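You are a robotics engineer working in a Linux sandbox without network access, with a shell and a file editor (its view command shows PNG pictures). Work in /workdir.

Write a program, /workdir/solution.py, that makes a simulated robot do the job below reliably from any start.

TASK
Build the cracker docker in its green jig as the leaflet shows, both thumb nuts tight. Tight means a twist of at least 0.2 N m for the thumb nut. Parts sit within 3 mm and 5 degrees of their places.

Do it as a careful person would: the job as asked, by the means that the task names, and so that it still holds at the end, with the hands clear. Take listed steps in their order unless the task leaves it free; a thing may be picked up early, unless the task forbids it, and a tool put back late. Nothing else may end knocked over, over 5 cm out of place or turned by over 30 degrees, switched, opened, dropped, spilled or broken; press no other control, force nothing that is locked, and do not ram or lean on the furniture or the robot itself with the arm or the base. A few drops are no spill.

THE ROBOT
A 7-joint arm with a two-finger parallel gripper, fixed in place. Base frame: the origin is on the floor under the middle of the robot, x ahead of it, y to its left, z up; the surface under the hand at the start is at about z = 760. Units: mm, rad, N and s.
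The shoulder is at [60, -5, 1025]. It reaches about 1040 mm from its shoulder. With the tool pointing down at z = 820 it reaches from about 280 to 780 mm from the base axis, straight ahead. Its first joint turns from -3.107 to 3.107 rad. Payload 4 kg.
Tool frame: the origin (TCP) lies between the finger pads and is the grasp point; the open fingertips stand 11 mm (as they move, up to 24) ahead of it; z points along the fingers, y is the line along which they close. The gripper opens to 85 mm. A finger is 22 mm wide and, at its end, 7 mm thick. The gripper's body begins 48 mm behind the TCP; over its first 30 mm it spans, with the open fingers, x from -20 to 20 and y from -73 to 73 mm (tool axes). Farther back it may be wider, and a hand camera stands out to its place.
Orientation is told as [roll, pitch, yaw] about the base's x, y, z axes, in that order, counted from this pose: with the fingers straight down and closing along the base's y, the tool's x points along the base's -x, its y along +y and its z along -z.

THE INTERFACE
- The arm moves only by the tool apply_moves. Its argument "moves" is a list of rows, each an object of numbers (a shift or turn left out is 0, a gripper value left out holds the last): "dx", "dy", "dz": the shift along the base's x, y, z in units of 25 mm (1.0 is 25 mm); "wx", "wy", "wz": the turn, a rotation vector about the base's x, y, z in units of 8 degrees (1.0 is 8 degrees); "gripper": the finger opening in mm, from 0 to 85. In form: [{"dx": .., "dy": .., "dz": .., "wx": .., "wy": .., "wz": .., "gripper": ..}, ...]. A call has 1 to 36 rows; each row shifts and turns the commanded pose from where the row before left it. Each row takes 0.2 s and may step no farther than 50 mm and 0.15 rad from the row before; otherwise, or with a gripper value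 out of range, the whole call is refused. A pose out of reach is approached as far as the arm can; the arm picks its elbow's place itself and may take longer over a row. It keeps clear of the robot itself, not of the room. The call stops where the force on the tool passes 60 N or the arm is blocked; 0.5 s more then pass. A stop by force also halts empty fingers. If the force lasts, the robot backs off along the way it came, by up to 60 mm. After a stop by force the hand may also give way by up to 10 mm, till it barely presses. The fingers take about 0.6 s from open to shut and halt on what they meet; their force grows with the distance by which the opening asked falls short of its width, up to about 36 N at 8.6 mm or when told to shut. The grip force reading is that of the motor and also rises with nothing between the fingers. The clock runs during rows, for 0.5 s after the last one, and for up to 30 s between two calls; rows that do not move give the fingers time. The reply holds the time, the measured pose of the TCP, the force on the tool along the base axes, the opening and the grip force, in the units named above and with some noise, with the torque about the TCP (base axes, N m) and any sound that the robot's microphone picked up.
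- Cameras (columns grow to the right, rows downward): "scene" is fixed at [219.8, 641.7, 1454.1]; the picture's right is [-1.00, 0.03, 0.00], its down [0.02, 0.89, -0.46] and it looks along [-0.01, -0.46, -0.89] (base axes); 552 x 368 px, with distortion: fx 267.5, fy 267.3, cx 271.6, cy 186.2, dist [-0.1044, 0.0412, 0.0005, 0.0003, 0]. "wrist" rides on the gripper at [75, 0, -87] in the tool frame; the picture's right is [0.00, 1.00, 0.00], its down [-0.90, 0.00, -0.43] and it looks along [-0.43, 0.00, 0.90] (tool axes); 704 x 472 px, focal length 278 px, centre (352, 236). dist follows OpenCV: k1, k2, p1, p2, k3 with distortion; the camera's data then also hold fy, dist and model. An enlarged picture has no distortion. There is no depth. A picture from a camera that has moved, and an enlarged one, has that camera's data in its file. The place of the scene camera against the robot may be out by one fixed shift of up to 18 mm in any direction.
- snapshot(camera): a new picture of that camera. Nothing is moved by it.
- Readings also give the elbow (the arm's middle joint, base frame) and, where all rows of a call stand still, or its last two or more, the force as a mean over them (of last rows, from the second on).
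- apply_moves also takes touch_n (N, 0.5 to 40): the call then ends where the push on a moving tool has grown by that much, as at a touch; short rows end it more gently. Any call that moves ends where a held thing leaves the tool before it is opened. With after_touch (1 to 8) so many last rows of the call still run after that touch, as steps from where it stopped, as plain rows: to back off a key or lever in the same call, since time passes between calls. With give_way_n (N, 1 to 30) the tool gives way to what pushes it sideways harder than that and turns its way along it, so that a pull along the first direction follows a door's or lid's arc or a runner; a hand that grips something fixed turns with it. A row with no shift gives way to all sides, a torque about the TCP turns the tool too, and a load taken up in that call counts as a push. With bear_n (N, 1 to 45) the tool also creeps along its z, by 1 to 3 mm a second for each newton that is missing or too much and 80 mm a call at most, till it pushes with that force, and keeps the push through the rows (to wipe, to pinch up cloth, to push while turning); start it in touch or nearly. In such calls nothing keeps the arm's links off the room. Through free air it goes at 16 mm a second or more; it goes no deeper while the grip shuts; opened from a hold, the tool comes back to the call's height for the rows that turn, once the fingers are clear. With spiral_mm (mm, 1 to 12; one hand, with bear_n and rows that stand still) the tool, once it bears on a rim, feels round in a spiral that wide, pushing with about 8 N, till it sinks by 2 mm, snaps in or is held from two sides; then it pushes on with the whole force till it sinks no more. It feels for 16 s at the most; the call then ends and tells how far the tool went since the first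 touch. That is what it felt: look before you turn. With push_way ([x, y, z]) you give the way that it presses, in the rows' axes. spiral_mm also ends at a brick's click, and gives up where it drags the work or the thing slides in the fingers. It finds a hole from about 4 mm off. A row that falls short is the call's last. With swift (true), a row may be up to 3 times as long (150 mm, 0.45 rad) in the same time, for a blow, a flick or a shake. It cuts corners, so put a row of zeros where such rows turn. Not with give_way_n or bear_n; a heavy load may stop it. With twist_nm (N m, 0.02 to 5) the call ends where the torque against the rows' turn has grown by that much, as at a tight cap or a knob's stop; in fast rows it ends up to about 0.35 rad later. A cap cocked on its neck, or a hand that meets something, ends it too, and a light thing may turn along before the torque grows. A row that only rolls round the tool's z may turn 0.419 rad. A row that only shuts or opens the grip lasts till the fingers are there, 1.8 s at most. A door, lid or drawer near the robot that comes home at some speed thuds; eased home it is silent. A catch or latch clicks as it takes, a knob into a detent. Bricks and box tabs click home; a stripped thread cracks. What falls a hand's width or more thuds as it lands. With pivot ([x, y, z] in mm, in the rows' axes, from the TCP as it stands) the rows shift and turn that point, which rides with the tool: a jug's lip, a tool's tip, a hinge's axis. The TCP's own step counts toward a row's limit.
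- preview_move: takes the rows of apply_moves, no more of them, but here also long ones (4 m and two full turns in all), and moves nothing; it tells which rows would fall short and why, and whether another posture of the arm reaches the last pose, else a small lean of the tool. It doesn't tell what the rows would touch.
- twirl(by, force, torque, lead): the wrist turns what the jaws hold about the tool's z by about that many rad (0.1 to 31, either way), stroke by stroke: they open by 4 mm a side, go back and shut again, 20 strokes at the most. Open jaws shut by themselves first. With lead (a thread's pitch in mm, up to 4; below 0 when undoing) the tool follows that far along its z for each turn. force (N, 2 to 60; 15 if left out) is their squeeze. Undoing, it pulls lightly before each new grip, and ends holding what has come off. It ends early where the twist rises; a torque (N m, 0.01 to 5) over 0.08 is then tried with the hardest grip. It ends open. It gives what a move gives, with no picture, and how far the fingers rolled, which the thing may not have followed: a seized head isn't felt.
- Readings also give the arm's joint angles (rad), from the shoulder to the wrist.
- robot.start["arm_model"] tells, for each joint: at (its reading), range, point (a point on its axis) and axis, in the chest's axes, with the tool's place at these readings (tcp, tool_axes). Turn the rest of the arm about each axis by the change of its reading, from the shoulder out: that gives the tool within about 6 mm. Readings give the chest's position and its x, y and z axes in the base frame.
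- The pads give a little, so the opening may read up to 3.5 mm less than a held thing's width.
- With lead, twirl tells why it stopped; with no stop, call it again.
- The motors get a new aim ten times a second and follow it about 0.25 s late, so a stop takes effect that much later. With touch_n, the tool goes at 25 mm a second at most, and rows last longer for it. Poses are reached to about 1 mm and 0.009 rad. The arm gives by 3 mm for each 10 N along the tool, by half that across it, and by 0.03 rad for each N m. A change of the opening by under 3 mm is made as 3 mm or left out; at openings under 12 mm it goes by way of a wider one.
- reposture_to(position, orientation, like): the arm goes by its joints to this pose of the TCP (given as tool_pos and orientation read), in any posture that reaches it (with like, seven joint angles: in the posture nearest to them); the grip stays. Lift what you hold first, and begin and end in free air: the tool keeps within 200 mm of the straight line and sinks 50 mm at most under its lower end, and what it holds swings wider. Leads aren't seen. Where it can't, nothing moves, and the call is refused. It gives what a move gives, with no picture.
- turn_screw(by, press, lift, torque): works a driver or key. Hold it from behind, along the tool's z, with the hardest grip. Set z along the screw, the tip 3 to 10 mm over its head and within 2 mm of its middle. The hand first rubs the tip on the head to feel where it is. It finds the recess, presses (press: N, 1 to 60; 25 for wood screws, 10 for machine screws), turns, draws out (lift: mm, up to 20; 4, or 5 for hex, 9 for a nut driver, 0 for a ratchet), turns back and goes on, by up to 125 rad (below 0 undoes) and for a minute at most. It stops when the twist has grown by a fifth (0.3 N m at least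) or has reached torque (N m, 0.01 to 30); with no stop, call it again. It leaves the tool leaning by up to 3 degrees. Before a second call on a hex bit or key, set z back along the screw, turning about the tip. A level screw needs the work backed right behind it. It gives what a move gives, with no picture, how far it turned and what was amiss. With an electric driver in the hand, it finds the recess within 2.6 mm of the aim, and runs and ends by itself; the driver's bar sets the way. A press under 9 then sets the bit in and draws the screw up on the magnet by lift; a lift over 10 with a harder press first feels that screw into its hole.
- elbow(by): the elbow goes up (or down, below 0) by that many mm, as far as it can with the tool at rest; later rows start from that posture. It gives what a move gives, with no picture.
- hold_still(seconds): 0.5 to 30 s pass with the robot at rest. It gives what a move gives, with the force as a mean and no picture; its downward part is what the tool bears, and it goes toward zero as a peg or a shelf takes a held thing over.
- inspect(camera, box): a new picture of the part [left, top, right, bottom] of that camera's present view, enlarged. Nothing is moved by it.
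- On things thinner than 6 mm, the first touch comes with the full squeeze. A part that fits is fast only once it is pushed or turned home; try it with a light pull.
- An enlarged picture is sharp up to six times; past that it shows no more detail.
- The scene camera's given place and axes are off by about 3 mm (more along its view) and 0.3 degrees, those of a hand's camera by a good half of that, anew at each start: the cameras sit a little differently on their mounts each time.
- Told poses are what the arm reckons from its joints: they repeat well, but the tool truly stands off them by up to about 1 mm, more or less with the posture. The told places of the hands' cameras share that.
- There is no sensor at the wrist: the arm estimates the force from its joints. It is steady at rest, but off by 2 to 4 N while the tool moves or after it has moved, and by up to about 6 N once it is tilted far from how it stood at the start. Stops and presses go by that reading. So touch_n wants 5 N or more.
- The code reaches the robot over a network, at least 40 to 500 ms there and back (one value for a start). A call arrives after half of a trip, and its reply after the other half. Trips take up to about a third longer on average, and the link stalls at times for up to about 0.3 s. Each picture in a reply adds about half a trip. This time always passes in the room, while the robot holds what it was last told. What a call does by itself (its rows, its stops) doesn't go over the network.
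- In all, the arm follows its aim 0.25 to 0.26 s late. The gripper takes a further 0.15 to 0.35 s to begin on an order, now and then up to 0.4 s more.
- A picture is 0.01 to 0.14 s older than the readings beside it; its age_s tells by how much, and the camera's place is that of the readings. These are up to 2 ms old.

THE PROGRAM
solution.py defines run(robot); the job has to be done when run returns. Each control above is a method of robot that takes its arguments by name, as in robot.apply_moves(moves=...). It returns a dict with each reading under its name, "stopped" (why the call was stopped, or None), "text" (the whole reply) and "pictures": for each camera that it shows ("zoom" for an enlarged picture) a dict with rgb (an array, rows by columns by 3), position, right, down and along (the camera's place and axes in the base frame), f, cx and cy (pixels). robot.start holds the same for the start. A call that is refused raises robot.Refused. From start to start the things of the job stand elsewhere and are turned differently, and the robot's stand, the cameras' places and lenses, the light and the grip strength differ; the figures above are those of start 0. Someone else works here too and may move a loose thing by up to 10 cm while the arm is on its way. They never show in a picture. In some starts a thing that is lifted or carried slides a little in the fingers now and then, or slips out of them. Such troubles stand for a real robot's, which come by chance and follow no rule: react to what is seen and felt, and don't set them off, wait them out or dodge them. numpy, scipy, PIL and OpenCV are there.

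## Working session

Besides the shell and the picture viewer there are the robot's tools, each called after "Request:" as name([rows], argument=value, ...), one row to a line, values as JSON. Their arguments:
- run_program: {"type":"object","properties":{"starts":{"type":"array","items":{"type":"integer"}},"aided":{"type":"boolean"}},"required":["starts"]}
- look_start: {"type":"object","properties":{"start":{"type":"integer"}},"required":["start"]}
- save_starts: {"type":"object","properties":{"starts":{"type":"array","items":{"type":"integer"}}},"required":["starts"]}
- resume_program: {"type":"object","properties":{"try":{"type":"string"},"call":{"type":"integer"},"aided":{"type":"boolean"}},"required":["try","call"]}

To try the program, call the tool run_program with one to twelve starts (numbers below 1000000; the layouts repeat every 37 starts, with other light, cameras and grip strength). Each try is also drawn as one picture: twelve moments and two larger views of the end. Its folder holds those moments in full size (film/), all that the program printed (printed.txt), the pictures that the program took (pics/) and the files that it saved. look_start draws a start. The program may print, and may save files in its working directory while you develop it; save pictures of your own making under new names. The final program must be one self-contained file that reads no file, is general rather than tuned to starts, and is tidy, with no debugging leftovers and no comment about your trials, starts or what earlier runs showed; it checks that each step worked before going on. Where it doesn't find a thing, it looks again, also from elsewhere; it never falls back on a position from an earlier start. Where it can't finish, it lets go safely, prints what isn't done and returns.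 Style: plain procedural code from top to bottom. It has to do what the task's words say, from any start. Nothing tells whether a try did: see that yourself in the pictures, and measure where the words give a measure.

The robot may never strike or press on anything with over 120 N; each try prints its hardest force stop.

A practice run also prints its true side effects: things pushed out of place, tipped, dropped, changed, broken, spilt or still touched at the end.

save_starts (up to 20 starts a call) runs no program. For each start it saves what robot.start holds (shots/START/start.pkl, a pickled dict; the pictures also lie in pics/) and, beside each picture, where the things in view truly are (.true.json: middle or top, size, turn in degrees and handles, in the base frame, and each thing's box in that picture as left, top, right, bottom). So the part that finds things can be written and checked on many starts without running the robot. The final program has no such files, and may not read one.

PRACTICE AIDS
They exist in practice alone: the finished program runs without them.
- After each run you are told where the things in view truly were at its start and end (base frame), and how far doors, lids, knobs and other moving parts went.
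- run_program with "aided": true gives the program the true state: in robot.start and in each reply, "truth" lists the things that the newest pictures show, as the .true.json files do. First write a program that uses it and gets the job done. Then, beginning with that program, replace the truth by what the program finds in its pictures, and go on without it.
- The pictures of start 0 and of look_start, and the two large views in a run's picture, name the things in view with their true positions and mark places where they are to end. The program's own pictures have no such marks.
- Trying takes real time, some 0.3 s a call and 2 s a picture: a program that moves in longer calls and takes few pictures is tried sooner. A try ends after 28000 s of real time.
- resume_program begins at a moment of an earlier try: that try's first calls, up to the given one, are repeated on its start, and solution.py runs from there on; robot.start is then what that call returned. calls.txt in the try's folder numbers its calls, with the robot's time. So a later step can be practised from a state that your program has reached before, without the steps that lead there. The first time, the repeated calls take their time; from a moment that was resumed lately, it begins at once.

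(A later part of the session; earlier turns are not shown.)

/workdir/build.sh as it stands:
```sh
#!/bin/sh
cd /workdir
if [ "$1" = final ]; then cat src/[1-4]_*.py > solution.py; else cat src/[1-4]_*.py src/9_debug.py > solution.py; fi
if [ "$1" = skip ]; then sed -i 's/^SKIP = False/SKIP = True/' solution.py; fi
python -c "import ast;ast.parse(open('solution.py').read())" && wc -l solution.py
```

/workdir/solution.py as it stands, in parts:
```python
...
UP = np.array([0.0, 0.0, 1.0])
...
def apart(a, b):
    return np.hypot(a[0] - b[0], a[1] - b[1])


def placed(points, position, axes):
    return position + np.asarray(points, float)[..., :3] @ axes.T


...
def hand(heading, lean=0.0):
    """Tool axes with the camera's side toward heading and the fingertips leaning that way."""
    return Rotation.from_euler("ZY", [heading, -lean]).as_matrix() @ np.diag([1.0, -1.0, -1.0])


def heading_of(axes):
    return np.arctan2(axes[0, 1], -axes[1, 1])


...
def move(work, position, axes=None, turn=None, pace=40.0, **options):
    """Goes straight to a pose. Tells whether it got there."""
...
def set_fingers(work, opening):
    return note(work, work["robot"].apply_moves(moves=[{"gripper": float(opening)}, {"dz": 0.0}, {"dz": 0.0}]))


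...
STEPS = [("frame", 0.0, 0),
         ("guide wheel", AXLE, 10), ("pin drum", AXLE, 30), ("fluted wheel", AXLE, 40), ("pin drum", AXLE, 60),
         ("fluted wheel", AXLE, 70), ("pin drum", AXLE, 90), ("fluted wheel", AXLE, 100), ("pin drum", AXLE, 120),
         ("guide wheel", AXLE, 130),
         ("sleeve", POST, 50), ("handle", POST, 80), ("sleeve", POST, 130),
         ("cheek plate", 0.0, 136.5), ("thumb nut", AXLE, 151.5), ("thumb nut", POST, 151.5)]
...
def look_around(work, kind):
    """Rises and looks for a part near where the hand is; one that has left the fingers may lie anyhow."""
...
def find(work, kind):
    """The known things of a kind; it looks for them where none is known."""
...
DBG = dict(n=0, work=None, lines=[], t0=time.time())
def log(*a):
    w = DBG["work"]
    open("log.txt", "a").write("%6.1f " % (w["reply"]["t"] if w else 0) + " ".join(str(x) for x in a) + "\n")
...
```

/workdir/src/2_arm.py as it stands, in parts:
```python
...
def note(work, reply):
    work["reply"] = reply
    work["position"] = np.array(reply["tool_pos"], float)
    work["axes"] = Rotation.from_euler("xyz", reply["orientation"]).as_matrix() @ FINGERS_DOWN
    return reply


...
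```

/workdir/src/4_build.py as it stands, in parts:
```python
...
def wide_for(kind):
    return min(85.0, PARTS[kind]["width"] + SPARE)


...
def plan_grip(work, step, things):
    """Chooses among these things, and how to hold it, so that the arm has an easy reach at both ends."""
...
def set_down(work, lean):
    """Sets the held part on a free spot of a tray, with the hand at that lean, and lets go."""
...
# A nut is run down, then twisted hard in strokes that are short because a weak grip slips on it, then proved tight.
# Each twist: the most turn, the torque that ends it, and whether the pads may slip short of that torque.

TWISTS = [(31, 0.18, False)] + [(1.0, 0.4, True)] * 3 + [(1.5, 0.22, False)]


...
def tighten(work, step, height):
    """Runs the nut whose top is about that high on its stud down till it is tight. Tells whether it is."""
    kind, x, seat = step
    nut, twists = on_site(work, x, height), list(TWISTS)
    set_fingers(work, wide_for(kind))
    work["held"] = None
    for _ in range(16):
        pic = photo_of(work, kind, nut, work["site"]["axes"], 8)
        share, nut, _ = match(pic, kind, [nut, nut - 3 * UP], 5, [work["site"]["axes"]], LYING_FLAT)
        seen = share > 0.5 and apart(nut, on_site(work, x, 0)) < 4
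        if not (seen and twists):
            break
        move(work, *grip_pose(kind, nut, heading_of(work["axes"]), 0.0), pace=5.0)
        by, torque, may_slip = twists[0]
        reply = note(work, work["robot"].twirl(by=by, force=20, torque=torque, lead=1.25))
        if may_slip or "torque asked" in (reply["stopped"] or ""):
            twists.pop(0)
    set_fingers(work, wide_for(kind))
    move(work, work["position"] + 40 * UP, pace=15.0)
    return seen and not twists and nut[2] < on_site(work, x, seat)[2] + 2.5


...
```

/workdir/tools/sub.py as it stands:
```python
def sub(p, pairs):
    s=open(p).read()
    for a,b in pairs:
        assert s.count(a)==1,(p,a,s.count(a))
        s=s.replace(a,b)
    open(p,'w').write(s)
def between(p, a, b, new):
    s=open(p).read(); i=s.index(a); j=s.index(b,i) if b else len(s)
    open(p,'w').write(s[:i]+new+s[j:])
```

```bash
cd /workdir && cat > /tmp/n.py <<'E'
import numpy as np
# start, grip, jig xy, axle-nut yaw, post-nut yaw
D=[(60,24.1,419,313,None,99),(68,20.9,415,405,94,99),(72,24.6,390,457,98,106),(37,30.3,467,382,None,98),(39,24.4,455,397,None,93),(41,38.7,421,301,92,100),(42,23.4,650,90,None,53),(43,42.3,431,417,97,92),(44,41.4,305,426,102,129),(45,37.1,431,417,91,None),(46,42.2,502,417,82,None),(47,43.1,356,419,101,92),
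(560,0,467,382,None,108),(580,0,325,453,92,91),(600,24,419,313,None,88),(610,0,431,347,None,101),(660,0,271,359,94,None),(680,21,415,405,84,None),(700,0,325,382,108,None),(710,0,436,337,89,97),(730,0,307,407,None,105),(380,0,396,382,None,103),(400,0,381,271,103,97)]
for s,g,x,y,a,p in sorted(D,key=lambda d:d[1]):
    h=np.degrees(np.arctan2(y,x-60)+2.3)
    print(s,g,'%.0f'%h,[None if v is None else round((v-h)%360,0) for v in (a,p)],[None if v is None else round((v-h)%22.5,1) for v in (a,p)],[None if v is None else round((v-h)%30,1) for v in (a,p)])
E
python /tmp/n.py
```

```text
560 0 175 [None, np.float64(293.0)] [None, np.float64(0.5)] [None, np.float64(23.0)]
580 0 191 [np.float64(261.0), np.float64(260.0)] [np.float64(13.0), np.float64(12.0)] [np.float64(20.5), np.float64(19.5)]
610 0 175 [None, np.float64(286.0)] [None, np.float64(16.1)] [None, np.float64(16.1)]
660 0 191 [np.float64(263.0), None] [np.float64(15.2), None] [np.float64(22.7), None]
700 0 187 [np.float64(281.0), None] [np.float64(11.0), None] [np.float64(11.0), None]
710 0 174 [np.float64(275.0), np.float64(283.0)] [np.float64(5.4), np.float64(13.4)] [np.float64(5.4), np.float64(13.4)]
730 0 191 [None, np.float64(274.0)] [None, np.float64(4.5)] [None, np.float64(4.5)]
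380 0 180 [None, np.float64(283.0)] [None, np.float64(12.6)] [None, np.float64(12.6)]
400 0 172 [np.float64(291.0), np.float64(285.0)] [np.float64(21.0), np.float64(15.0)] [np.float64(21.0), np.float64(15.0)]
68 20.9 181 [np.float64(273.0), np.float64(278.0)] [np.float64(3.5), np.float64(8.5)] [np.float64(3.5), np.float64(8.5)]
680 21 181 [np.float64(263.0), None] [np.float64(16.0), None] [np.float64(23.5), None]
42 23.4 140 [None, np.float64(273.0)] [None, np.float64(2.5)] [None, np.float64(2.5)]
600 24 173 [None, np.float64(275.0)] [None, np.float64(5.1)] [None, np.float64(5.1)]
60 24.1 173 [None, np.float64(286.0)] [None, np.float64(16.1)] [None, np.float64(16.1)]
39 24.4 177 [None, np.float64(276.0)] [None, np.float64(6.1)] [None, np.float64(6.1)]
72 24.6 186 [np.float64(272.0), np.float64(280.0)] [np.float64(2.1), np.float64(10.1)] [np.float64(2.1), np.float64(10.1)]
37 30.3 175 [None, np.float64(283.0)] [None, np.float64(13.0)] [None, np.float64(13.0)]
45 37.1 180 [np.float64(271.0), None] [np.float64(0.9), None] [np.float64(0.9), None]
41 38.7 172 [np.float64(280.0), np.float64(288.0)] [np.float64(10.4), np.float64(18.4)] [np.float64(10.4), np.float64(18.4)]
44 41.4 192 [np.float64(270.0), np.float64(297.0)] [np.float64(0.1), np.float64(4.6)] [np.float64(0.1), np.float64(27.1)]
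46 42.2 175 [np.float64(267.0), None] [np.float64(19.4), None] [np.float64(26.9), None]
43 42.3 180 [np.float64(277.0), np.float64(272.0)] [np.float64(6.9), np.float64(1.9)] [np.float64(6.9), np.float64(1.9)]
47 43.1 187 [np.float64(274.0), np.float64(265.0)] [np.float64(4.5), np.float64(18.0)] [np.float64(4.5), np.float64(25.5)]
```

```bash
cd /workdir && cp solution.py /tmp/sol_031.py && cat src/1_vision.py src/2_arm.py > solution.py && cat >> solution.py <<'E'

def run(robot):
    work = {"robot": robot}
    def show():
        t = robot.snapshot(camera="wrist")["truth"]
        return [(x["centre"], x.get("yaw")) for x in t if "nut" in x["name"]]
    for by, torque in [(31, .18)] + [(1, .4)] * 3 + [(1.5, .22)] + [(1.5, .26), (1.5, .26), (1.5, .28), (1.5, .28)] + [(2, .4)] * 6 + [(1.5, .26), (1.5, .28), (1.5, .3)]:
        r = note(work, robot.twirl(by=by, force=20, torque=torque, lead=1.25))
        print(by, torque, r["t"], [l[:40] for l in r["text"].split("\n")[-3:] if "chest" not in l], r["joint angles"][6], r["tool_pos"], show())
E
```

```text
(no output)
```

Request:
resume_program(try="028_start68", call=437, aided=true)

```text
start 68: the program ran to its end; ended at 1264 s after 36 calls; force stops 0; side effects: none; picture: runs/032_start68/film.png
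truly, at the start (base frame, mm): docker jig middle [415.0, 405.0, 770.0], turned -60.0 degrees; docker frame middle [615.0, 314.0, 839.0], turned -47.0 degrees; guide wheel middle [60.0, 667.0, 778.0], turned -43.0 degrees; pin drum middle [119.0, 610.0, 774.0], turned -43.0 degrees; fluted wheel middle [179.0, 554.0, 778.0], turned -43.0 degrees; pin drum middle [239.0, 498.0, 774.0], turned -43.0 degrees; fluted wheel middle [191.0, 686.0, 778.0], turned -43.0 degrees; pin drum middle [131.0, 742.0, 774.0], turned -43.0 degrees; fluted wheel middle [538.0, 272.0, 778.0], turned -47.0 degrees; pin drum middle [250.0, 630.0, 774.0], turned -43.0 degrees; guide wheel middle [310.0, 574.0, 778.0], turned -43.0 degrees; spacer sleeve middle [472.0, 225.0, 789.0], turned -47.0 degrees; spacer sleeve middle [516.0, 177.0, 789.0], turned -47.0 degrees; docker handle middle [638.0, 163.0, 779.0], turned -47.0 degrees; cheek plate middle [724.0, 196.0, 776.0], turned -47.0 degrees; thumb nut middle [567.0, 122.0, 771.0], turned -47.0 degrees
truly, at the end (base frame, mm): docker jig middle [415.0, 405.0, 770.0], turned -60.0 degrees; docker frame middle [413.0, 408.0, 849.0], turned -60.0 degrees; guide wheel middle [400.0, 432.0, 785.0], turned 152.0 degrees; pin drum middle [400.0, 432.0, 859.0], turned -147.0 degrees; fluted wheel middle [399.0, 432.0, 844.0], turned 145.0 degrees; pin drum middle [400.0, 432.0, 889.0], turned -132.0 degrees; fluted wheel middle [400.0, 431.0, 814.0], turned -164.0 degrees; fluted wheel middle [400.0, 431.0, 874.0], turned 143.0 degrees; pin drum middle [400.0, 431.0, 829.0], turned -158.0 degrees; guide wheel middle [400.0, 432.0, 904.0], turned 156.0 degrees; spacer sleeve middle [429.0, 379.0, 885.0], turned 13.0 degrees; spacer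 sleeve middle [429.0, 380.0, 805.0], turned 37.0 degrees; docker handle middle [456.0, 334.0, 843.0], turned -60.0 degrees; cheek plate middle [413.0, 408.0, 914.0], turned -61.0 degrees; thumb nut middle [400.0, 432.0, 924.0], turned 88.0 degrees; sponge middle [537.0, 488.0, 776.0]
31 0.18 911.7 ['fingers rolled: 4.189', 'strokes: 4', 'stopped: the twist at the wrist rose to '] -0.515 [399.2, 431.8, 944.5] [([399.0, 431.0, 924.0], 98.0)]
1 0.4 919.1 ['fingers rolled: 0.995', 'strokes: 1'] -1.4 [399.2, 431.8, 944.5] [([400.0, 432.0, 924.0], 94.0)]
1 0.4 926.7 ['fingers rolled: 0.995', 'strokes: 1'] -2.29 [399.6, 431.7, 944.5] [([400.0, 432.0, 924.0], 94.0)]
1 0.4 940.9 ['fingers rolled: 0.995', 'strokes: 2'] -2.225 [399.1, 432.3, 944.6] [([400.0, 432.0, 924.0], 94.0)]
1.5 0.22 952.8 ['fingers rolled: 0.035', 'strokes: 2', 'stopped: the twist at the wrist rose to '] -2.267 [399.4, 432.1, 944.5] [([400.0, 432.0, 924.0], 93.0)]
1.5 0.26 966.7 ['fingers rolled: 0.663', 'strokes: 2', 'stopped: the twist at the wrist rose to '] -2.861 [399.6, 432.1, 944.5] [([400.0, 432.0, 924.0], 93.0)]
1.5 0.26 1004.8 ['fingers rolled: 1.501', 'strokes: 4'] -2.562 [399.2, 431.4, 944.1] [([400.0, 432.0, 924.0], 92.0)]
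1.5 0.28 1041.2 ['fingers rolled: 1.169', 'strokes: 4', 'stopped: the twist at the wrist rose to '] -2.756 [399.1, 431.5, 944.3] [([400.0, 432.0, 924.0], 91.0)]
1.5 0.28 1071.9 ['fingers rolled: 1.501', 'strokes: 3'] -2.656 [399.3, 431.8, 944.6] [([400.0, 432.0, 924.0], 91.0)]
2 0.4 1095.5 ['fingers rolled: 2.007', 'strokes: 2'] -2.595 [399.2, 431.7, 944.5] [([400.0, 432.0, 924.0], 90.0)]
2 0.4 1118.8 ['fingers rolled: 2.007', 'strokes: 3'] -2.484 [399.4, 431.6, 944.6] [([400.0, 432.0, 924.0], 90.0)]
2 0.4 1142.4 ['fingers rolled: 2.007', 'strokes: 3'] -2.381 [399.3, 432.6, 945.5] [([400.0, 432.0, 924.0], 90.0)]
2 0.4 1165.5 ['fingers rolled: 2.007', 'strokes: 3'] -2.272 [399.5, 432.3, 945.9] [([400.0, 432.0, 924.0], 89.0)]
2 0.4 1189.3 ['fingers rolled: 2.007', 'strokes: 3'] -2.169 [399.0, 431.8, 946.1] [([400.0, 432.0, 924.0], 89.0)]
2 0.4 1205.5 ['fingers rolled: 2.007', 'strokes: 2'] -2.983 [399.2, 431.8, 946.3] [([400.0, 432.0, 924.0], 89.0)]
1.5 0.26 1227.1 ['fingers rolled: 0.855', 'strokes: 2', 'stopped: the twist at the wrist rose to '] -2.927 [398.9, 431.3, 946.3] [([400.0, 432.0, 924.0], 89.0)]
1.5 0.28 1248.8 ['fingers rolled: 1.501', 'strokes: 2'] -2.402 [398.7, 432.1, 946.9] [([400.0, 432.0, 924.0], 88.0)]
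1.5 0.3 1263.6 ['fingers rolled: 1.501', 'strokes: 2'] -2.8 [399.1, 431.9, 946.9] [([400.0, 432.0, 924.0], 88.0)]
```

```bash
cd /workdir && python - <<'E'
import sys; sys.path.insert(0,'tools')
from sub import sub
sub('src/4_build.py',[
('''# Each twist: the most turn, the torque that ends it, and whether the pads may slip short of that torque.

TWISTS = [(31, 0.18, False)] + [(1.0, 0.4, True)] * 3 + [(1.5, 0.22, False)]
''','''# Each twist: the most turn, the squeeze, the torque that ends it, and whether the pads may slip short of that.

TWISTS = [(31, 20, 0.18, False)] + [(1.2, 60, 0.4, True)] * 4 + [(1.5, 60, 0.22, False)]
'''),
('''        by, torque, may_slip = twists[0]
        reply = note(work, work["robot"].twirl(by=by, force=20, torque=torque, lead=1.25))
''','''        by, squeeze, torque, may_slip = twists[0]
        reply = note(work, work["robot"].twirl(by=by, force=squeeze, torque=torque, lead=1.25))
'''),
])
E
cat > src/8_drop.py <<'E'


_take, _fit_part = take, fit_part
def take(work, plan):
    if "drops" not in DBG:
        DBG["rng"] = rng = np.random.default_rng(int(abs(work["position"][0] * 100)))
        DBG["drops"] = [int(rng.choice([1, 3, 5, 7, 9])), int(rng.choice([2, 4, 6, 8])), 10, 12, 14, 15]
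        DBG["block"] = int(rng.choice([11, 13]))
    rng, ok = DBG["rng"], _take(work, plan)
    if ok and "stand" not in plan and work["done"] in DBG["drops"]:
        DBG["drops"].remove(work["done"])
        h = rng.choice([55, 55, 95, 135]); kind = work["held"]["kind"]
        rot = Rotation.from_rotvec(rng.normal(0, 0.06, 3) * (1, 1, 0)).as_matrix()
        axes = rot @ work["axes"]
        if kind == "thumb nut" and rng.random() < 0.7: axes = hand(heading_of(axes), 1.0); h = min(h, 95)
        move(work, work["position"] + (h - 55) * UP + np.r_[rng.normal(0, 4, 2), 0], axes)
        set_fingers(work, wide_for(kind)); set_fingers(work, 0)
        log("DROP", kind, h, work["position"])
        return False
    return ok
def fit_part(work, step):
    if work["done"] == DBG.get("block"):
        kind = "sleeve" if work["done"] == 11 else "thumb nut"
        target = find(work, step[0])[0]
        plan = plan_grip(work, STEPS[12 if kind == "sleeve" else 14], find(work, kind))
        spots = work["spots"]
        side = [placed((0, s * (31 if kind == "sleeve" else 37), 0), target["position"], target["axes"]) for s in (1, -1)]
        work["spots"] = [min(side, key=lambda p: apart(p, plan["thing"]["position"]))]
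        if _take(work, plan): set_down(work, plan["lean"])
        work["spots"] = spots
        look_around(work, kind)
        log("BLOCKED", step[0], target["position"])
    return _fit_part(work, step)
E
./build.sh skip && cat src/8_drop.py >> solution.py
```

```text
1285 solution.py
```

Request:
run_program(starts=[19,21,23,29,31,33,34,35,36,11,12,13], aided=true)

```text
start 19: the program ran to its end; ended at 1059 s after 575 calls; force stops 0; side effects: none; picture: runs/033_start19/film.png
truly, at the start (base frame, mm): docker jig middle [467.0, 382.0, 770.0], turned -45.0 degrees; docker frame middle [653.0, 269.0, 839.0], turned -45.0 degrees; guide wheel middle [100.0, 590.0, 778.0], turned -41.0 degrees; pin drum middle [162.0, 537.0, 774.0], turned -41.0 degrees; fluted wheel middle [224.0, 483.0, 778.0], turned -41.0 degrees; pin drum middle [286.0, 430.0, 774.0], turned -41.0 degrees; fluted wheel middle [230.0, 615.0, 778.0], turned -41.0 degrees; pin drum middle [168.0, 669.0, 774.0], turned -41.0 degrees; fluted wheel middle [578.0, 224.0, 778.0], turned -45.0 degrees; pin drum middle [292.0, 562.0, 774.0], turned -41.0 degrees; guide wheel middle [354.0, 508.0, 778.0], turned -41.0 degrees; spacer sleeve middle [514.0, 175.0, 789.0], turned -45.0 degrees; spacer sleeve middle [560.0, 129.0, 789.0], turned -45.0 degrees; docker handle middle [682.0, 120.0, 779.0], turned -45.0 degrees; cheek plate middle [766.0, 156.0, 776.0], turned -45.0 degrees; thumb nut middle [613.0, 76.0, 771.0], turned -45.0 degrees
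truly, at the end (base frame, mm): docker jig middle [467.0, 382.0, 770.0], turned -45.0 degrees; docker frame middle [465.0, 384.0, 849.0], turned -45.0 degrees; guide wheel middle [446.0, 403.0, 785.0], turned -133.0 degrees; pin drum middle [445.0, 403.0, 829.0], turned -124.0 degrees; fluted wheel middle [445.0, 403.0, 874.0], turned -117.0 degrees; pin drum middle [445.0, 403.0, 859.0], turned -108.0 degrees; fluted wheel middle [446.0, 403.0, 814.0], turned 160.0 degrees; pin drum middle [445.0, 404.0, 800.0], turned -149.0 degrees; fluted wheel middle [445.0, 403.0, 844.0], turned -154.0 degrees; pin drum middle [445.0, 404.0, 889.0], turned -53.0 degrees; guide wheel middle [445.0, 404.0, 904.0], turned -107.0 degrees; spacer sleeve middle [488.0, 362.0, 805.0], turned -125.0 degrees; spacer sleeve middle [488.0, 361.0, 886.0], turned -161.0 degrees; docker handle middle [526.0, 324.0, 843.0], turned -45.0 degrees; cheek plate middle [464.0, 385.0, 914.0], turned -44.0 degrees; thumb nut middle [445.0, 403.0, 931.0], turned -140.0 degrees
The docker is built and both thumb nuts are tight.

start 21: the program ran to its end; ended at 2828 s after 773 calls; force stops 0; side effects: none; picture: runs/033_start21/film.png
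truly, at the start (base frame, mm): docker jig middle [325.0, 453.0, 770.0], turned -45.0 degrees; docker frame middle [503.0, 352.0, 839.0], turned -46.0 degrees; guide wheel middle [-51.0, 698.0, 778.0], turned -44.0 degrees; pin drum middle [8.0, 641.0, 774.0], turned -44.0 degrees; fluted wheel middle [67.0, 584.0, 778.0], turned -44.0 degrees; pin drum middle [126.0, 527.0, 774.0], turned -44.0 degrees; fluted wheel middle [81.0, 716.0, 778.0], turned -44.0 degrees; pin drum middle [22.0, 773.0, 774.0], turned -44.0 degrees; fluted wheel middle [427.0, 309.0, 778.0], turned -46.0 degrees; pin drum middle [140.0, 659.0, 774.0], turned -44.0 degrees; guide wheel middle [199.0, 602.0, 778.0], turned -44.0 degrees; spacer sleeve middle [362.0, 260.0, 789.0], turned -46.0 degrees; spacer sleeve middle [407.0, 213.0, 789.0], turned -46.0 degrees; docker handle middle [529.0, 202.0, 779.0], turned -46.0 degrees; cheek plate middle [614.0, 237.0, 776.0], turned -46.0 degrees; thumb nut middle [459.0, 160.0, 771.0], turned -46.0 degrees
truly, at the end (base frame, mm): docker jig middle [325.0, 453.0, 770.0], turned -45.0 degrees; docker frame middle [323.0, 454.0, 849.0], turned -45.0 degrees; guide wheel middle [304.0, 473.0, 785.0], turned 151.0 degrees; pin drum middle [304.0, 473.0, 829.0], turned 136.0 degrees; fluted wheel middle [304.0, 473.0, 844.0], turned -139.0 degrees; pin drum middle [304.0, 473.0, 889.0], turned 30.0 degrees; fluted wheel middle [304.0, 473.0, 814.0], turned 163.0 degrees; pin drum middle [304.0, 473.0, 800.0], turned 176.0 degrees; fluted wheel middle [304.0, 473.0, 874.0], turned -179.0 degrees; pin drum middle [304.0, 473.0, 859.0], turned 131.0 degrees; guide wheel middle [304.0, 473.0, 904.0], turned -127.0 degrees; spacer sleeve middle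 [346.0, 431.0, 805.0], turned 65.0 degrees; spacer sleeve middle [397.0, 259.0, 774.0], turned 19.0 degrees; docker handle middle [384.0, 393.0, 843.0], turned -45.0 degrees; cheek plate middle [614.0, 237.0, 776.0], turned -46.0 degrees; thumb nut middle [459.0, 160.0, 771.0], turned -46.0 degrees
Not finished: the sleeve can't be put in its place. Parts not fitted: ['sleeve', 'cheek plate', 'thumb nut', 'thumb nut']

start 23: the program ran to its end; ended at 2287 s after 793 calls; force stops 0; side effects: none; picture: runs/033_start23/film.png
truly, at the start (base frame, mm): docker jig middle [419.0, 313.0, 770.0], turned 168.0 degrees; docker frame middle [618.0, 233.0, 839.0], turned -45.0 degrees; guide wheel middle [71.0, 543.0, 778.0], turned -44.0 degrees; pin drum middle [129.0, 486.0, 774.0], turned -44.0 degrees; fluted wheel middle [188.0, 429.0, 778.0], turned -44.0 degrees; pin drum middle [247.0, 371.0, 774.0], turned -44.0 degrees; fluted wheel middle [202.0, 560.0, 778.0], turned -44.0 degrees; pin drum middle [143.0, 618.0, 774.0], turned -44.0 degrees; fluted wheel middle [542.0, 189.0, 778.0], turned -45.0 degrees; pin drum middle [261.0, 503.0, 774.0], turned -44.0 degrees; guide wheel middle [319.0, 446.0, 778.0], turned -44.0 degrees; spacer sleeve middle [479.0, 139.0, 789.0], turned -45.0 degrees; spacer sleeve middle [525.0, 93.0, 789.0], turned -45.0 degrees; docker handle middle [647.0, 84.0, 779.0], turned -45.0 degrees; cheek plate middle [731.0, 120.0, 776.0], turned -45.0 degrees; thumb nut middle [578.0, 40.0, 771.0], turned -45.0 degrees
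truly, at the end (base frame, mm): docker jig middle [419.0, 313.0, 770.0], turned 168.0 degrees; docker frame middle [422.0, 313.0, 849.0], turned 168.0 degrees; guide wheel middle [449.0, 308.0, 785.0], turned 73.0 degrees; pin drum middle [448.0, 308.0, 859.0], turned 62.0 degrees; fluted wheel middle [449.0, 307.0, 874.0], turned 10.0 degrees; pin drum middle [449.0, 308.0, 889.0], turned 105.0 degrees; fluted wheel middle [449.0, 307.0, 814.0], turned 88.0 degrees; pin drum middle [448.0, 308.0, 829.0], turned -20.0 degrees; fluted wheel middle [449.0, 308.0, 844.0], turned 43.0 degrees; pin drum middle [448.0, 308.0, 800.0], turned -2.0 degrees; guide wheel middle [449.0, 308.0, 904.0], turned 104.0 degrees; spacer sleeve middle [390.0, 320.0, 805.0], turned 96.0 degrees; spacer sleeve middle [390.0, 320.0, 886.0], turned 17.0 degrees; docker handle middle [338.0, 332.0, 843.0], turned 168.0 degrees; cheek plate middle [422.0, 313.0, 914.0], turned 168.0 degrees; thumb nut middle [449.0, 308.0, 931.0], turned -92.0 degrees
The docker is built and both thumb nuts are tight.

start 29: the program ran to its end; ended at 1401 s after 597 calls; force stops 0; side effects: none; picture: runs/033_start29/film.png
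truly, at the start (base frame, mm): docker jig middle [271.0, 359.0, 770.0], turned 34.0 degrees; docker frame middle [464.0, 319.0, 839.0], turned -45.0 degrees; guide wheel middle [-51.0, 617.0, 778.0], turned -45.0 degrees; pin drum middle [7.0, 559.0, 774.0], turned -45.0 degrees; fluted wheel middle [64.0, 501.0, 778.0], turned -45.0 degrees; pin drum middle [122.0, 442.0, 774.0], turned -45.0 degrees; fluted wheel middle [81.0, 632.0, 778.0], turned -45.0 degrees; pin drum middle [23.0, 690.0, 774.0], turned -45.0 degrees; fluted wheel middle [389.0, 275.0, 778.0], turned -45.0 degrees; pin drum middle [138.0, 574.0, 774.0], turned -45.0 degrees; guide wheel middle [196.0, 515.0, 778.0], turned -45.0 degrees; spacer sleeve middle [325.0, 225.0, 789.0], turned -45.0 degrees; spacer sleeve middle [371.0, 179.0, 789.0], turned -45.0 degrees; docker handle middle [494.0, 170.0, 779.0], turned -45.0 degrees; cheek plate middle [578.0, 207.0, 776.0], turned -45.0 degrees; thumb nut middle [424.0, 126.0, 771.0], turned -45.0 degrees
truly, at the end (base frame, mm): docker jig middle [271.0, 359.0, 770.0], turned 34.0 degrees; docker frame middle [269.0, 358.0, 849.0], turned 34.0 degrees; guide wheel middle [247.0, 343.0, 785.0], turned -136.0 degrees; pin drum middle [248.0, 343.0, 829.0], turned -128.0 degrees; fluted wheel middle [247.0, 343.0, 844.0], turned -122.0 degrees; pin drum middle [247.0, 343.0, 889.0], turned -94.0 degrees; fluted wheel middle [247.0, 343.0, 814.0], turned 160.0 degrees; pin drum middle [248.0, 343.0, 800.0], turned 176.0 degrees; fluted wheel middle [247.0, 342.0, 874.0], turned 169.0 degrees; pin drum middle [247.0, 343.0, 859.0], turned 154.0 degrees; guide wheel middle [247.0, 342.0, 904.0], turned -99.0 degrees; spacer sleeve middle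 [298.0, 377.0, 805.0], turned -42.0 degrees; spacer sleeve middle [297.0, 377.0, 886.0], turned 35.0 degrees; docker handle middle [341.0, 406.0, 843.0], turned 34.0 degrees; cheek plate middle [270.0, 358.0, 914.0], turned 34.0 degrees; thumb nut middle [247.0, 343.0, 931.0], turned -109.0 degrees
The docker is built and both thumb nuts are tight.

start 31: the program ran to its end; ended at 1410 s after 611 calls; force stops 0; side effects: none; picture: runs/033_start31/film.png
truly, at the start (base frame, mm): docker jig middle [415.0, 405.0, 770.0], turned -60.0 degrees; docker frame middle [615.0, 314.0, 839.0], turned -47.0 degrees; guide wheel middle [60.0, 667.0, 778.0], turned -43.0 degrees; pin drum middle [119.0, 610.0, 774.0], turned -43.0 degrees; fluted wheel middle [179.0, 554.0, 778.0], turned -43.0 degrees; pin drum middle [239.0, 498.0, 774.0], turned -43.0 degrees; fluted wheel middle [191.0, 686.0, 778.0], turned -43.0 degrees; pin drum middle [131.0, 742.0, 774.0], turned -43.0 degrees; fluted wheel middle [538.0, 272.0, 778.0], turned -47.0 degrees; pin drum middle [250.0, 630.0, 774.0], turned -43.0 degrees; guide wheel middle [310.0, 574.0, 778.0], turned -43.0 degrees; spacer sleeve middle [472.0, 225.0, 789.0], turned -47.0 degrees; spacer sleeve middle [516.0, 177.0, 789.0], turned -47.0 degrees; docker handle middle [638.0, 163.0, 779.0], turned -47.0 degrees; cheek plate middle [724.0, 196.0, 776.0], turned -47.0 degrees; thumb nut middle [567.0, 122.0, 771.0], turned -47.0 degrees
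truly, at the end (base frame, mm): docker jig middle [415.0, 405.0, 770.0], turned -60.0 degrees; docker frame middle [413.0, 408.0, 849.0], turned -60.0 degrees; guide wheel middle [399.0, 431.0, 785.0], turned 150.0 degrees; fluted wheel middle [399.0, 431.0, 844.0], turned -140.0 degrees; pin drum middle [399.0, 431.0, 859.0], turned -132.0 degrees; fluted wheel middle [399.0, 431.0, 814.0], turned -162.0 degrees; fluted wheel middle [399.0, 431.0, 874.0], turned 131.0 degrees; guide wheel middle [399.0, 431.0, 904.0], turned 152.0 degrees; spacer sleeve middle [429.0, 380.0, 805.0], turned 29.0 degrees; spacer sleeve middle [429.0, 379.0, 885.0], turned 6.0 degrees; docker handle middle [456.0, 334.0, 843.0], turned -60.0 degrees; cheek plate middle [412.0, 408.0, 914.0], turned -60.0 degrees; thumb nut middle [399.0, 431.0, 931.0], turned -106.0 degrees; thumb nut middle [429.0, 379.0, 931.0], turned -153.0 degrees; sponge middle [537.0, 488.0, 776.0]; wheel tray middle [185.0, 620.0, 769.0], turned -43.0 degrees
The docker is built and both thumb nuts are tight.

start 33: the program ran to its end; ended at 1744 s after 704 calls; force stops 0; side effects: none; picture: runs/033_start33/film.png
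truly, at the start (base frame, mm): docker jig middle [325.0, 382.0, 770.0], turned -45.0 degrees; docker frame middle [512.0, 269.0, 839.0], turned -45.0 degrees; guide wheel middle [-74.0, 612.0, 778.0], turned -45.0 degrees; pin drum middle [-16.0, 555.0, 774.0], turned -45.0 degrees; fluted wheel middle [42.0, 497.0, 778.0], turned -45.0 degrees; pin drum middle [100.0, 439.0, 774.0], turned -45.0 degrees; fluted wheel middle [57.0, 628.0, 778.0], turned -45.0 degrees; pin drum middle [-1.0, 686.0, 774.0], turned -45.0 degrees; fluted wheel middle [436.0, 224.0, 778.0], turned -45.0 degrees; pin drum middle [115.0, 571.0, 774.0], turned -45.0 degrees; guide wheel middle [173.0, 513.0, 778.0], turned -45.0 degrees; spacer sleeve middle [373.0, 175.0, 789.0], turned -45.0 degrees; spacer sleeve middle [419.0, 129.0, 789.0], turned -45.0 degrees; docker handle middle [541.0, 120.0, 779.0], turned -45.0 degrees; cheek plate middle [625.0, 156.0, 776.0], turned -45.0 degrees; thumb nut middle [472.0, 76.0, 771.0], turned -45.0 degrees
truly, at the end (base frame, mm): docker jig middle [325.0, 382.0, 770.0], turned -45.0 degrees; docker frame middle [322.0, 384.0, 849.0], turned -45.0 degrees; guide wheel middle [303.0, 403.0, 904.0], turned 51.0 degrees; fluted wheel middle [303.0, 404.0, 844.0], turned -142.0 degrees; pin drum middle [303.0, 403.0, 859.0], turned 130.0 degrees; fluted wheel middle [303.0, 404.0, 814.0], turned -140.0 degrees; fluted wheel middle [303.0, 404.0, 874.0], turned 165.0 degrees; guide wheel middle [303.0, 403.0, 785.0], turned -125.0 degrees; spacer sleeve middle [345.0, 361.0, 886.0], turned 143.0 degrees; spacer sleeve middle [345.0, 361.0, 805.0], turned 61.0 degrees; docker handle middle [383.0, 324.0, 843.0], turned -45.0 degrees; cheek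 plate middle [322.0, 385.0, 914.0], turned -45.0 degrees; thumb nut middle [303.0, 403.0, 931.0], turned -132.0 degrees; thumb nut middle [345.0, 361.0, 931.0], turned 34.0 degrees; sponge middle [431.0, 453.0, 776.0]; teaspoon middle [283.0, 703.0, 795.0], turned 81.0 degrees
The docker is built and both thumb nuts are tight.

start 34: the program ran to its end; ended at 1642 s after 558 calls; force stops 0; side effects: none; picture: runs/033_start34/film.png
truly, at the start (base frame, mm): docker jig middle [436.0, 337.0, 770.0], turned 4.0 degrees; docker frame middle [650.0, 272.0, 839.0], turned -46.0 degrees; guide wheel middle [119.0, 613.0, 778.0], turned -50.0 degrees; pin drum middle [172.0, 550.0, 774.0], turned -50.0 degrees; fluted wheel middle [225.0, 488.0, 778.0], turned -50.0 degrees; pin drum middle [278.0, 425.0, 774.0], turned -50.0 degrees; fluted wheel middle [252.0, 617.0, 778.0], turned -50.0 degrees; pin drum middle [199.0, 680.0, 774.0], turned -50.0 degrees; fluted wheel middle [574.0, 228.0, 778.0], turned -46.0 degrees; pin drum middle [305.0, 555.0, 774.0], turned -50.0 degrees; guide wheel middle [358.0, 492.0, 778.0], turned -50.0 degrees; spacer sleeve middle [510.0, 179.0, 789.0], turned -46.0 degrees; spacer sleeve middle [555.0, 133.0, 789.0], turned -46.0 degrees; docker handle middle [677.0, 123.0, 779.0], turned -46.0 degrees; cheek plate middle [762.0, 158.0, 776.0], turned -46.0 degrees; thumb nut middle [608.0, 80.0, 771.0], turned -46.0 degrees
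truly, at the end (base frame, mm): docker jig middle [436.0, 337.0, 770.0], turned 4.0 degrees; docker frame middle [434.0, 337.0, 849.0], turned 4.0 degrees; guide wheel middle [407.0, 334.0, 904.0], turned 168.0 degrees; pin drum middle [407.0, 334.0, 800.0], turned -164.0 degrees; fluted wheel middle [407.0, 334.0, 874.0], turned -157.0 degrees; pin drum middle [407.0, 334.0, 859.0], turned -69.0 degrees; fluted wheel middle [407.0, 335.0, 814.0], turned -159.0 degrees; pin drum middle [407.0, 334.0, 889.0], turned -175.0 degrees; fluted wheel middle [407.0, 334.0, 844.0], turned -105.0 degrees; pin drum middle [407.0, 334.0, 829.0], turned -67.0 degrees; guide wheel middle [407.0, 335.0, 785.0], turned -66.0 degrees; spacer sleeve middle [467.0, 338.0, 805.0], turned -77.0 degrees; spacer sleeve middle [619.0, 125.0, 774.0], turned -175.0 degrees; docker handle middle [520.0, 343.0, 843.0], turned 4.0 degrees; cheek plate middle [762.0, 158.0, 776.0], turned -46.0 degrees; thumb nut middle [608.0, 80.0, 771.0], turned -46.0 degrees
Not finished: the sleeve can't be put in its place. Parts not fitted: ['sleeve', 'cheek plate', 'thumb nut', 'thumb nut']

start 35: the program ran to its end; ended at 1614 s after 676 calls; force stops 0; side effects: none; picture: runs/033_start35/film.png
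truly, at the start (base frame, mm): docker jig middle [389.0, 458.0, 770.0], turned 31.0 degrees; docker frame middle [656.0, 336.0, 839.0], turned -45.0 degrees; guide wheel middle [64.0, 716.0, 778.0], turned -46.0 degrees; pin drum middle [121.0, 657.0, 774.0], turned -46.0 degrees; fluted wheel middle [179.0, 598.0, 778.0], turned -46.0 degrees; pin drum middle [236.0, 539.0, 774.0], turned -46.0 degrees; fluted wheel middle [196.0, 730.0, 778.0], turned -46.0 degrees; pin drum middle [139.0, 788.0, 774.0], turned -46.0 degrees; fluted wheel middle [580.0, 292.0, 778.0], turned -45.0 degrees; pin drum middle [253.0, 671.0, 774.0], turned -46.0 degrees; guide wheel middle [310.0, 612.0, 778.0], turned -46.0 degrees; spacer sleeve middle [516.0, 243.0, 789.0], turned -45.0 degrees; spacer sleeve middle [562.0, 197.0, 789.0], turned -45.0 degrees; docker handle middle [684.0, 187.0, 779.0], turned -45.0 degrees; cheek plate middle [768.0, 222.0, 776.0], turned -45.0 degrees; thumb nut middle [615.0, 143.0, 771.0], turned -45.0 degrees
truly, at the end (base frame, mm): docker jig middle [389.0, 458.0, 770.0], turned 31.0 degrees; docker frame middle [387.0, 457.0, 849.0], turned 31.0 degrees; guide wheel middle [364.0, 443.0, 785.0], turned -103.0 degrees; pin drum middle [364.0, 443.0, 829.0], turned -98.0 degrees; fluted wheel middle [364.0, 443.0, 844.0], turned -53.0 degrees; pin drum middle [364.0, 443.0, 859.0], turned -43.0 degrees; fluted wheel middle [364.0, 443.0, 814.0], turned -114.0 degrees; pin drum middle [364.0, 442.0, 889.0], turned -149.0 degrees; fluted wheel middle [364.0, 442.0, 874.0], turned -83.0 degrees; pin drum middle [364.0, 443.0, 800.0], turned -131.0 degrees; guide wheel middle [364.0, 443.0, 904.0], turned -63.0 degrees; spacer sleeve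 middle [415.0, 474.0, 886.0], turned -84.0 degrees; spacer sleeve middle [415.0, 474.0, 805.0], turned -47.0 degrees; docker handle middle [460.0, 501.0, 843.0], turned 31.0 degrees; cheek plate middle [387.0, 457.0, 914.0], turned 31.0 degrees; thumb nut middle [415.0, 474.0, 931.0], turned -104.0 degrees
The docker is built and both thumb nuts are tight.

start 36: the program ran to its end; ended at 1156 s after 611 calls; force stops 0; side effects: none; picture: runs/033_start36/film.png
truly, at the start (base frame, mm): docker jig middle [308.0, 407.0, 770.0], turned 35.0 degrees; docker frame middle [583.0, 270.0, 839.0], turned -46.0 degrees; guide wheel middle [1.0, 637.0, 778.0], turned -46.0 degrees; pin drum middle [58.0, 578.0, 774.0], turned -46.0 degrees; fluted wheel middle [115.0, 520.0, 778.0], turned -46.0 degrees; pin drum middle [172.0, 461.0, 774.0], turned -46.0 degrees; fluted wheel middle [133.0, 651.0, 778.0], turned -46.0 degrees; pin drum middle [75.0, 710.0, 774.0], turned -46.0 degrees; fluted wheel middle [507.0, 227.0, 778.0], turned -46.0 degrees; pin drum middle [190.0, 592.0, 774.0], turned -46.0 degrees; guide wheel middle [247.0, 533.0, 778.0], turned -46.0 degrees; spacer sleeve middle [443.0, 178.0, 789.0], turned -46.0 degrees; spacer sleeve middle [488.0, 132.0, 789.0], turned -46.0 degrees; docker handle middle [610.0, 120.0, 779.0], turned -46.0 degrees; cheek plate middle [695.0, 155.0, 776.0], turned -46.0 degrees; thumb nut middle [540.0, 78.0, 771.0], turned -46.0 degrees
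truly, at the end (base frame, mm): docker jig middle [308.0, 407.0, 770.0], turned 35.0 degrees; docker frame middle [304.0, 405.0, 849.0], turned 35.0 degrees; guide wheel middle [282.0, 390.0, 904.0], turned 158.0 degrees; pin drum middle [282.0, 390.0, 859.0], turned -103.0 degrees; fluted wheel middle [282.0, 390.0, 844.0], turned -175.0 degrees; pin drum middle [282.0, 390.0, 889.0], turned -89.0 degrees; fluted wheel middle [282.0, 390.0, 814.0], turned -176.0 degrees; pin drum middle [282.0, 390.0, 800.0], turned -149.0 degrees; fluted wheel middle [282.0, 390.0, 874.0], turned -119.0 degrees; pin drum middle [282.0, 390.0, 829.0], turned -89.0 degrees; guide wheel middle [282.0, 389.0, 785.0], turned -79.0 degrees; spacer sleeve middle [332.0, 424.0, 886.0], turned -69.0 degrees; spacer sleeve middle [331.0, 424.0, 805.0], turned -36.0 degrees; docker handle middle [375.0, 454.0, 843.0], turned 35.0 degrees; cheek plate middle [304.0, 405.0, 914.0], turned 35.0 degrees; thumb nut middle [332.0, 424.0, 931.0], turned -133.0 degrees
The docker is built and both thumb nuts are tight.

start 11: the program ran to its end; ended at 1019 s after 552 calls; force stops 0; side effects: none; picture: runs/033_start11/film.png
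truly, at the start (base frame, mm): docker jig middle [502.0, 346.0, 770.0], turned -45.0 degrees; docker frame middle [687.0, 240.0, 839.0], turned -46.0 degrees; guide wheel middle [120.0, 587.0, 778.0], turned -38.0 degrees; pin drum middle [185.0, 536.0, 774.0], turned -38.0 degrees; fluted wheel middle [249.0, 486.0, 778.0], turned -38.0 degrees; pin drum middle [314.0, 436.0, 774.0], turned -38.0 degrees; fluted wheel middle [249.0, 619.0, 778.0], turned -38.0 degrees; pin drum middle [184.0, 669.0, 774.0], turned -38.0 degrees; fluted wheel middle [610.0, 197.0, 778.0], turned -46.0 degrees; pin drum middle [313.0, 568.0, 774.0], turned -38.0 degrees; guide wheel middle [378.0, 518.0, 778.0], turned -38.0 degrees; spacer sleeve middle [546.0, 149.0, 789.0], turned -46.0 degrees; spacer sleeve middle [591.0, 102.0, 789.0], turned -46.0 degrees; docker handle middle [713.0, 90.0, 779.0], turned -46.0 degrees; cheek plate middle [798.0, 125.0, 776.0], turned -46.0 degrees; thumb nut middle [643.0, 48.0, 771.0], turned -46.0 degrees
truly, at the end (base frame, mm): docker jig middle [502.0, 346.0, 770.0], turned -45.0 degrees; docker frame middle [500.0, 349.0, 849.0], turned -45.0 degrees; guide wheel middle [481.0, 369.0, 904.0], turned -126.0 degrees; pin drum middle [481.0, 369.0, 859.0], turned 170.0 degrees; fluted wheel middle [481.0, 369.0, 874.0], turned -112.0 degrees; pin drum middle [481.0, 369.0, 889.0], turned 177.0 degrees; fluted wheel middle [481.0, 368.0, 814.0], turned -172.0 degrees; pin drum middle [481.0, 369.0, 800.0], turned -144.0 degrees; fluted wheel middle [481.0, 368.0, 844.0], turned -152.0 degrees; pin drum middle [481.0, 369.0, 829.0], turned -109.0 degrees; guide wheel middle [480.0, 369.0, 785.0], turned -102.0 degrees; spacer sleeve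 middle [523.0, 325.0, 805.0], turned -118.0 degrees; spacer sleeve middle [524.0, 326.0, 886.0], turned -117.0 degrees; docker handle middle [561.0, 289.0, 843.0], turned -45.0 degrees; cheek plate middle [500.0, 350.0, 914.0], turned -45.0 degrees; thumb nut middle [523.0, 326.0, 931.0], turned -81.0 degrees
The docker is built and both thumb nuts are tight.

start 12: the program ran to its end; ended at 2061 s after 634 calls; force stops 0; side effects: none; picture: runs/033_start12/film.png
truly, at the start (base frame, mm): docker jig middle [385.0, 316.0, 770.0], turned 59.0 degrees; docker frame middle [588.0, 264.0, 839.0], turned -44.0 degrees; guide wheel middle [89.0, 587.0, 778.0], turned -48.0 degrees; pin drum middle [145.0, 526.0, 774.0], turned -48.0 degrees; fluted wheel middle [200.0, 466.0, 778.0], turned -48.0 degrees; pin drum middle [255.0, 405.0, 774.0], turned -48.0 degrees; fluted wheel middle [222.0, 596.0, 778.0], turned -48.0 degrees; pin drum middle [166.0, 657.0, 774.0], turned -48.0 degrees; fluted wheel middle [513.0, 218.0, 778.0], turned -44.0 degrees; pin drum middle [277.0, 535.0, 774.0], turned -48.0 degrees; guide wheel middle [332.0, 475.0, 778.0], turned -48.0 degrees; spacer sleeve middle [450.0, 168.0, 789.0], turned -44.0 degrees; spacer sleeve middle [497.0, 123.0, 789.0], turned -44.0 degrees; docker handle middle [619.0, 115.0, 779.0], turned -44.0 degrees; cheek plate middle [703.0, 152.0, 776.0], turned -44.0 degrees; thumb nut middle [551.0, 70.0, 771.0], turned -44.0 degrees
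truly, at the end (base frame, mm): docker jig middle [385.0, 316.0, 770.0], turned 59.0 degrees; docker frame middle [384.0, 315.0, 849.0], turned 59.0 degrees; guide wheel middle [369.0, 292.0, 785.0], turned 22.0 degrees; pin drum middle [369.0, 292.0, 829.0], turned 36.0 degrees; fluted wheel middle [370.0, 292.0, 844.0], turned 39.0 degrees; pin drum middle [369.0, 291.0, 889.0], turned -28.0 degrees; fluted wheel middle [369.0, 292.0, 874.0], turned 156.0 degrees; pin drum middle [369.0, 292.0, 800.0], turned 11.0 degrees; fluted wheel middle [370.0, 292.0, 814.0], turned 11.0 degrees; pin drum middle [369.0, 291.0, 859.0], turned 64.0 degrees; guide wheel middle [370.0, 291.0, 904.0], turned 47.0 degrees; spacer sleeve middle [448.0, 158.0, 774.0], turned -75.0 degrees; spacer sleeve middle [400.0, 342.0, 805.0], turned -9.0 degrees; docker handle middle [428.0, 388.0, 843.0], turned 59.0 degrees; cheek plate middle [703.0, 152.0, 776.0], turned -44.0 degrees; thumb nut middle [551.0, 70.0, 771.0], turned -44.0 degrees
Not finished: the sleeve can't be put in its place. Parts not fitted: ['sleeve', 'cheek plate', 'thumb nut', 'thumb nut']

start 13: the program ran to its end; ended at 1384 s after 567 calls; force stops 0; side effects: none; picture: runs/033_start13/film.png
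truly, at the start (base frame, mm): docker jig middle [433.0, 412.0, 770.0], turned 143.0 degrees; docker frame middle [653.0, 340.0, 839.0], turned -45.0 degrees; guide wheel middle [77.0, 713.0, 778.0], turned -44.0 degrees; pin drum middle [136.0, 656.0, 774.0], turned -44.0 degrees; fluted wheel middle [195.0, 599.0, 778.0], turned -44.0 degrees; pin drum middle [254.0, 542.0, 774.0], turned -44.0 degrees; fluted wheel middle [209.0, 731.0, 778.0], turned -44.0 degrees; pin drum middle [150.0, 788.0, 774.0], turned -44.0 degrees; fluted wheel middle [578.0, 295.0, 778.0], turned -45.0 degrees; pin drum middle [268.0, 674.0, 774.0], turned -44.0 degrees; guide wheel middle [327.0, 617.0, 778.0], turned -44.0 degrees; spacer sleeve middle [514.0, 246.0, 789.0], turned -45.0 degrees; spacer sleeve middle [560.0, 200.0, 789.0], turned -45.0 degrees; docker handle middle [682.0, 190.0, 779.0], turned -45.0 degrees; cheek plate middle [766.0, 227.0, 776.0], turned -45.0 degrees; thumb nut middle [613.0, 147.0, 771.0], turned -45.0 degrees
truly, at the end (base frame, mm): docker jig middle [433.0, 412.0, 770.0], turned 143.0 degrees; docker frame middle [435.0, 411.0, 849.0], turned 143.0 degrees; guide wheel middle [457.0, 394.0, 785.0], turned 35.0 degrees; pin drum middle [456.0, 394.0, 859.0], turned 35.0 degrees; fluted wheel middle [457.0, 394.0, 874.0], turned 159.0 degrees; pin drum middle [456.0, 394.0, 889.0], turned 176.0 degrees; fluted wheel middle [456.0, 395.0, 814.0], turned 20.0 degrees; pin drum middle [457.0, 394.0, 800.0], turned -1.0 degrees; fluted wheel middle [456.0, 394.0, 844.0], turned 28.0 degrees; pin drum middle [457.0, 394.0, 829.0], turned 6.0 degrees; guide wheel middle [456.0, 394.0, 904.0], turned 52.0 degrees; spacer sleeve middle [409.0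, 431.0, 805.0], turned -110.0 degrees; spacer sleeve middle [408.0, 430.0, 886.0], turned 50.0 degrees; docker handle middle [366.0, 462.0, 843.0], turned 143.0 degrees; cheek plate middle [434.0, 411.0, 914.0], turned 143.0 degrees; thumb nut middle [408.0, 430.0, 931.0], turned -141.0 degrees
The docker is built and both thumb nuts are tight.
```

```bash
cd /workdir; ls; cat build.sh; cat lg.sh; wc -l src/*; ls runs | tail -20
```

```text
build.sh
lg.sh
pics
runs
shots
solution.py
src
src_v1
start0
tools
view
#!/bin/sh
cd /workdir
if [ "$1" = final ]; then cat src/[1-4]_*.py > solution.py; else cat src/[1-4]_*.py src/9_debug.py > solution.py; fi
if [ "$1" = skip ]; then sed -i 's/^SKIP = False/SKIP = True/' solution.py; fi
python -c "import ast;ast.parse(open('solution.py').read())" && wc -l solution.py
#!/bin/sh
sed -E 's/<(fit_part|run|<module>|_run_cod[a-z]*)//g; s/ q \[.*//; s/ +/ /g; s/<[a-z_<]*//' /workdir/runs/$1/log.txt | cut -c1-${2:-190}
  273 src/1_vision.py
  206 src/2_arm.py
  229 src/3_find.py
  505 src/4_build.py
   33 src/8_drop.py
   72 src/9_debug.py
 1318 total
031_start44
031_start45
031_start46
031_start47
031_start60
031_start68
031_start72
032_start68
033_start11
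033_start12
033_start13
033_start19
033_start21
033_start23
033_start29
033_start31
033_start33
033_start34
033_start35
033_start36
```

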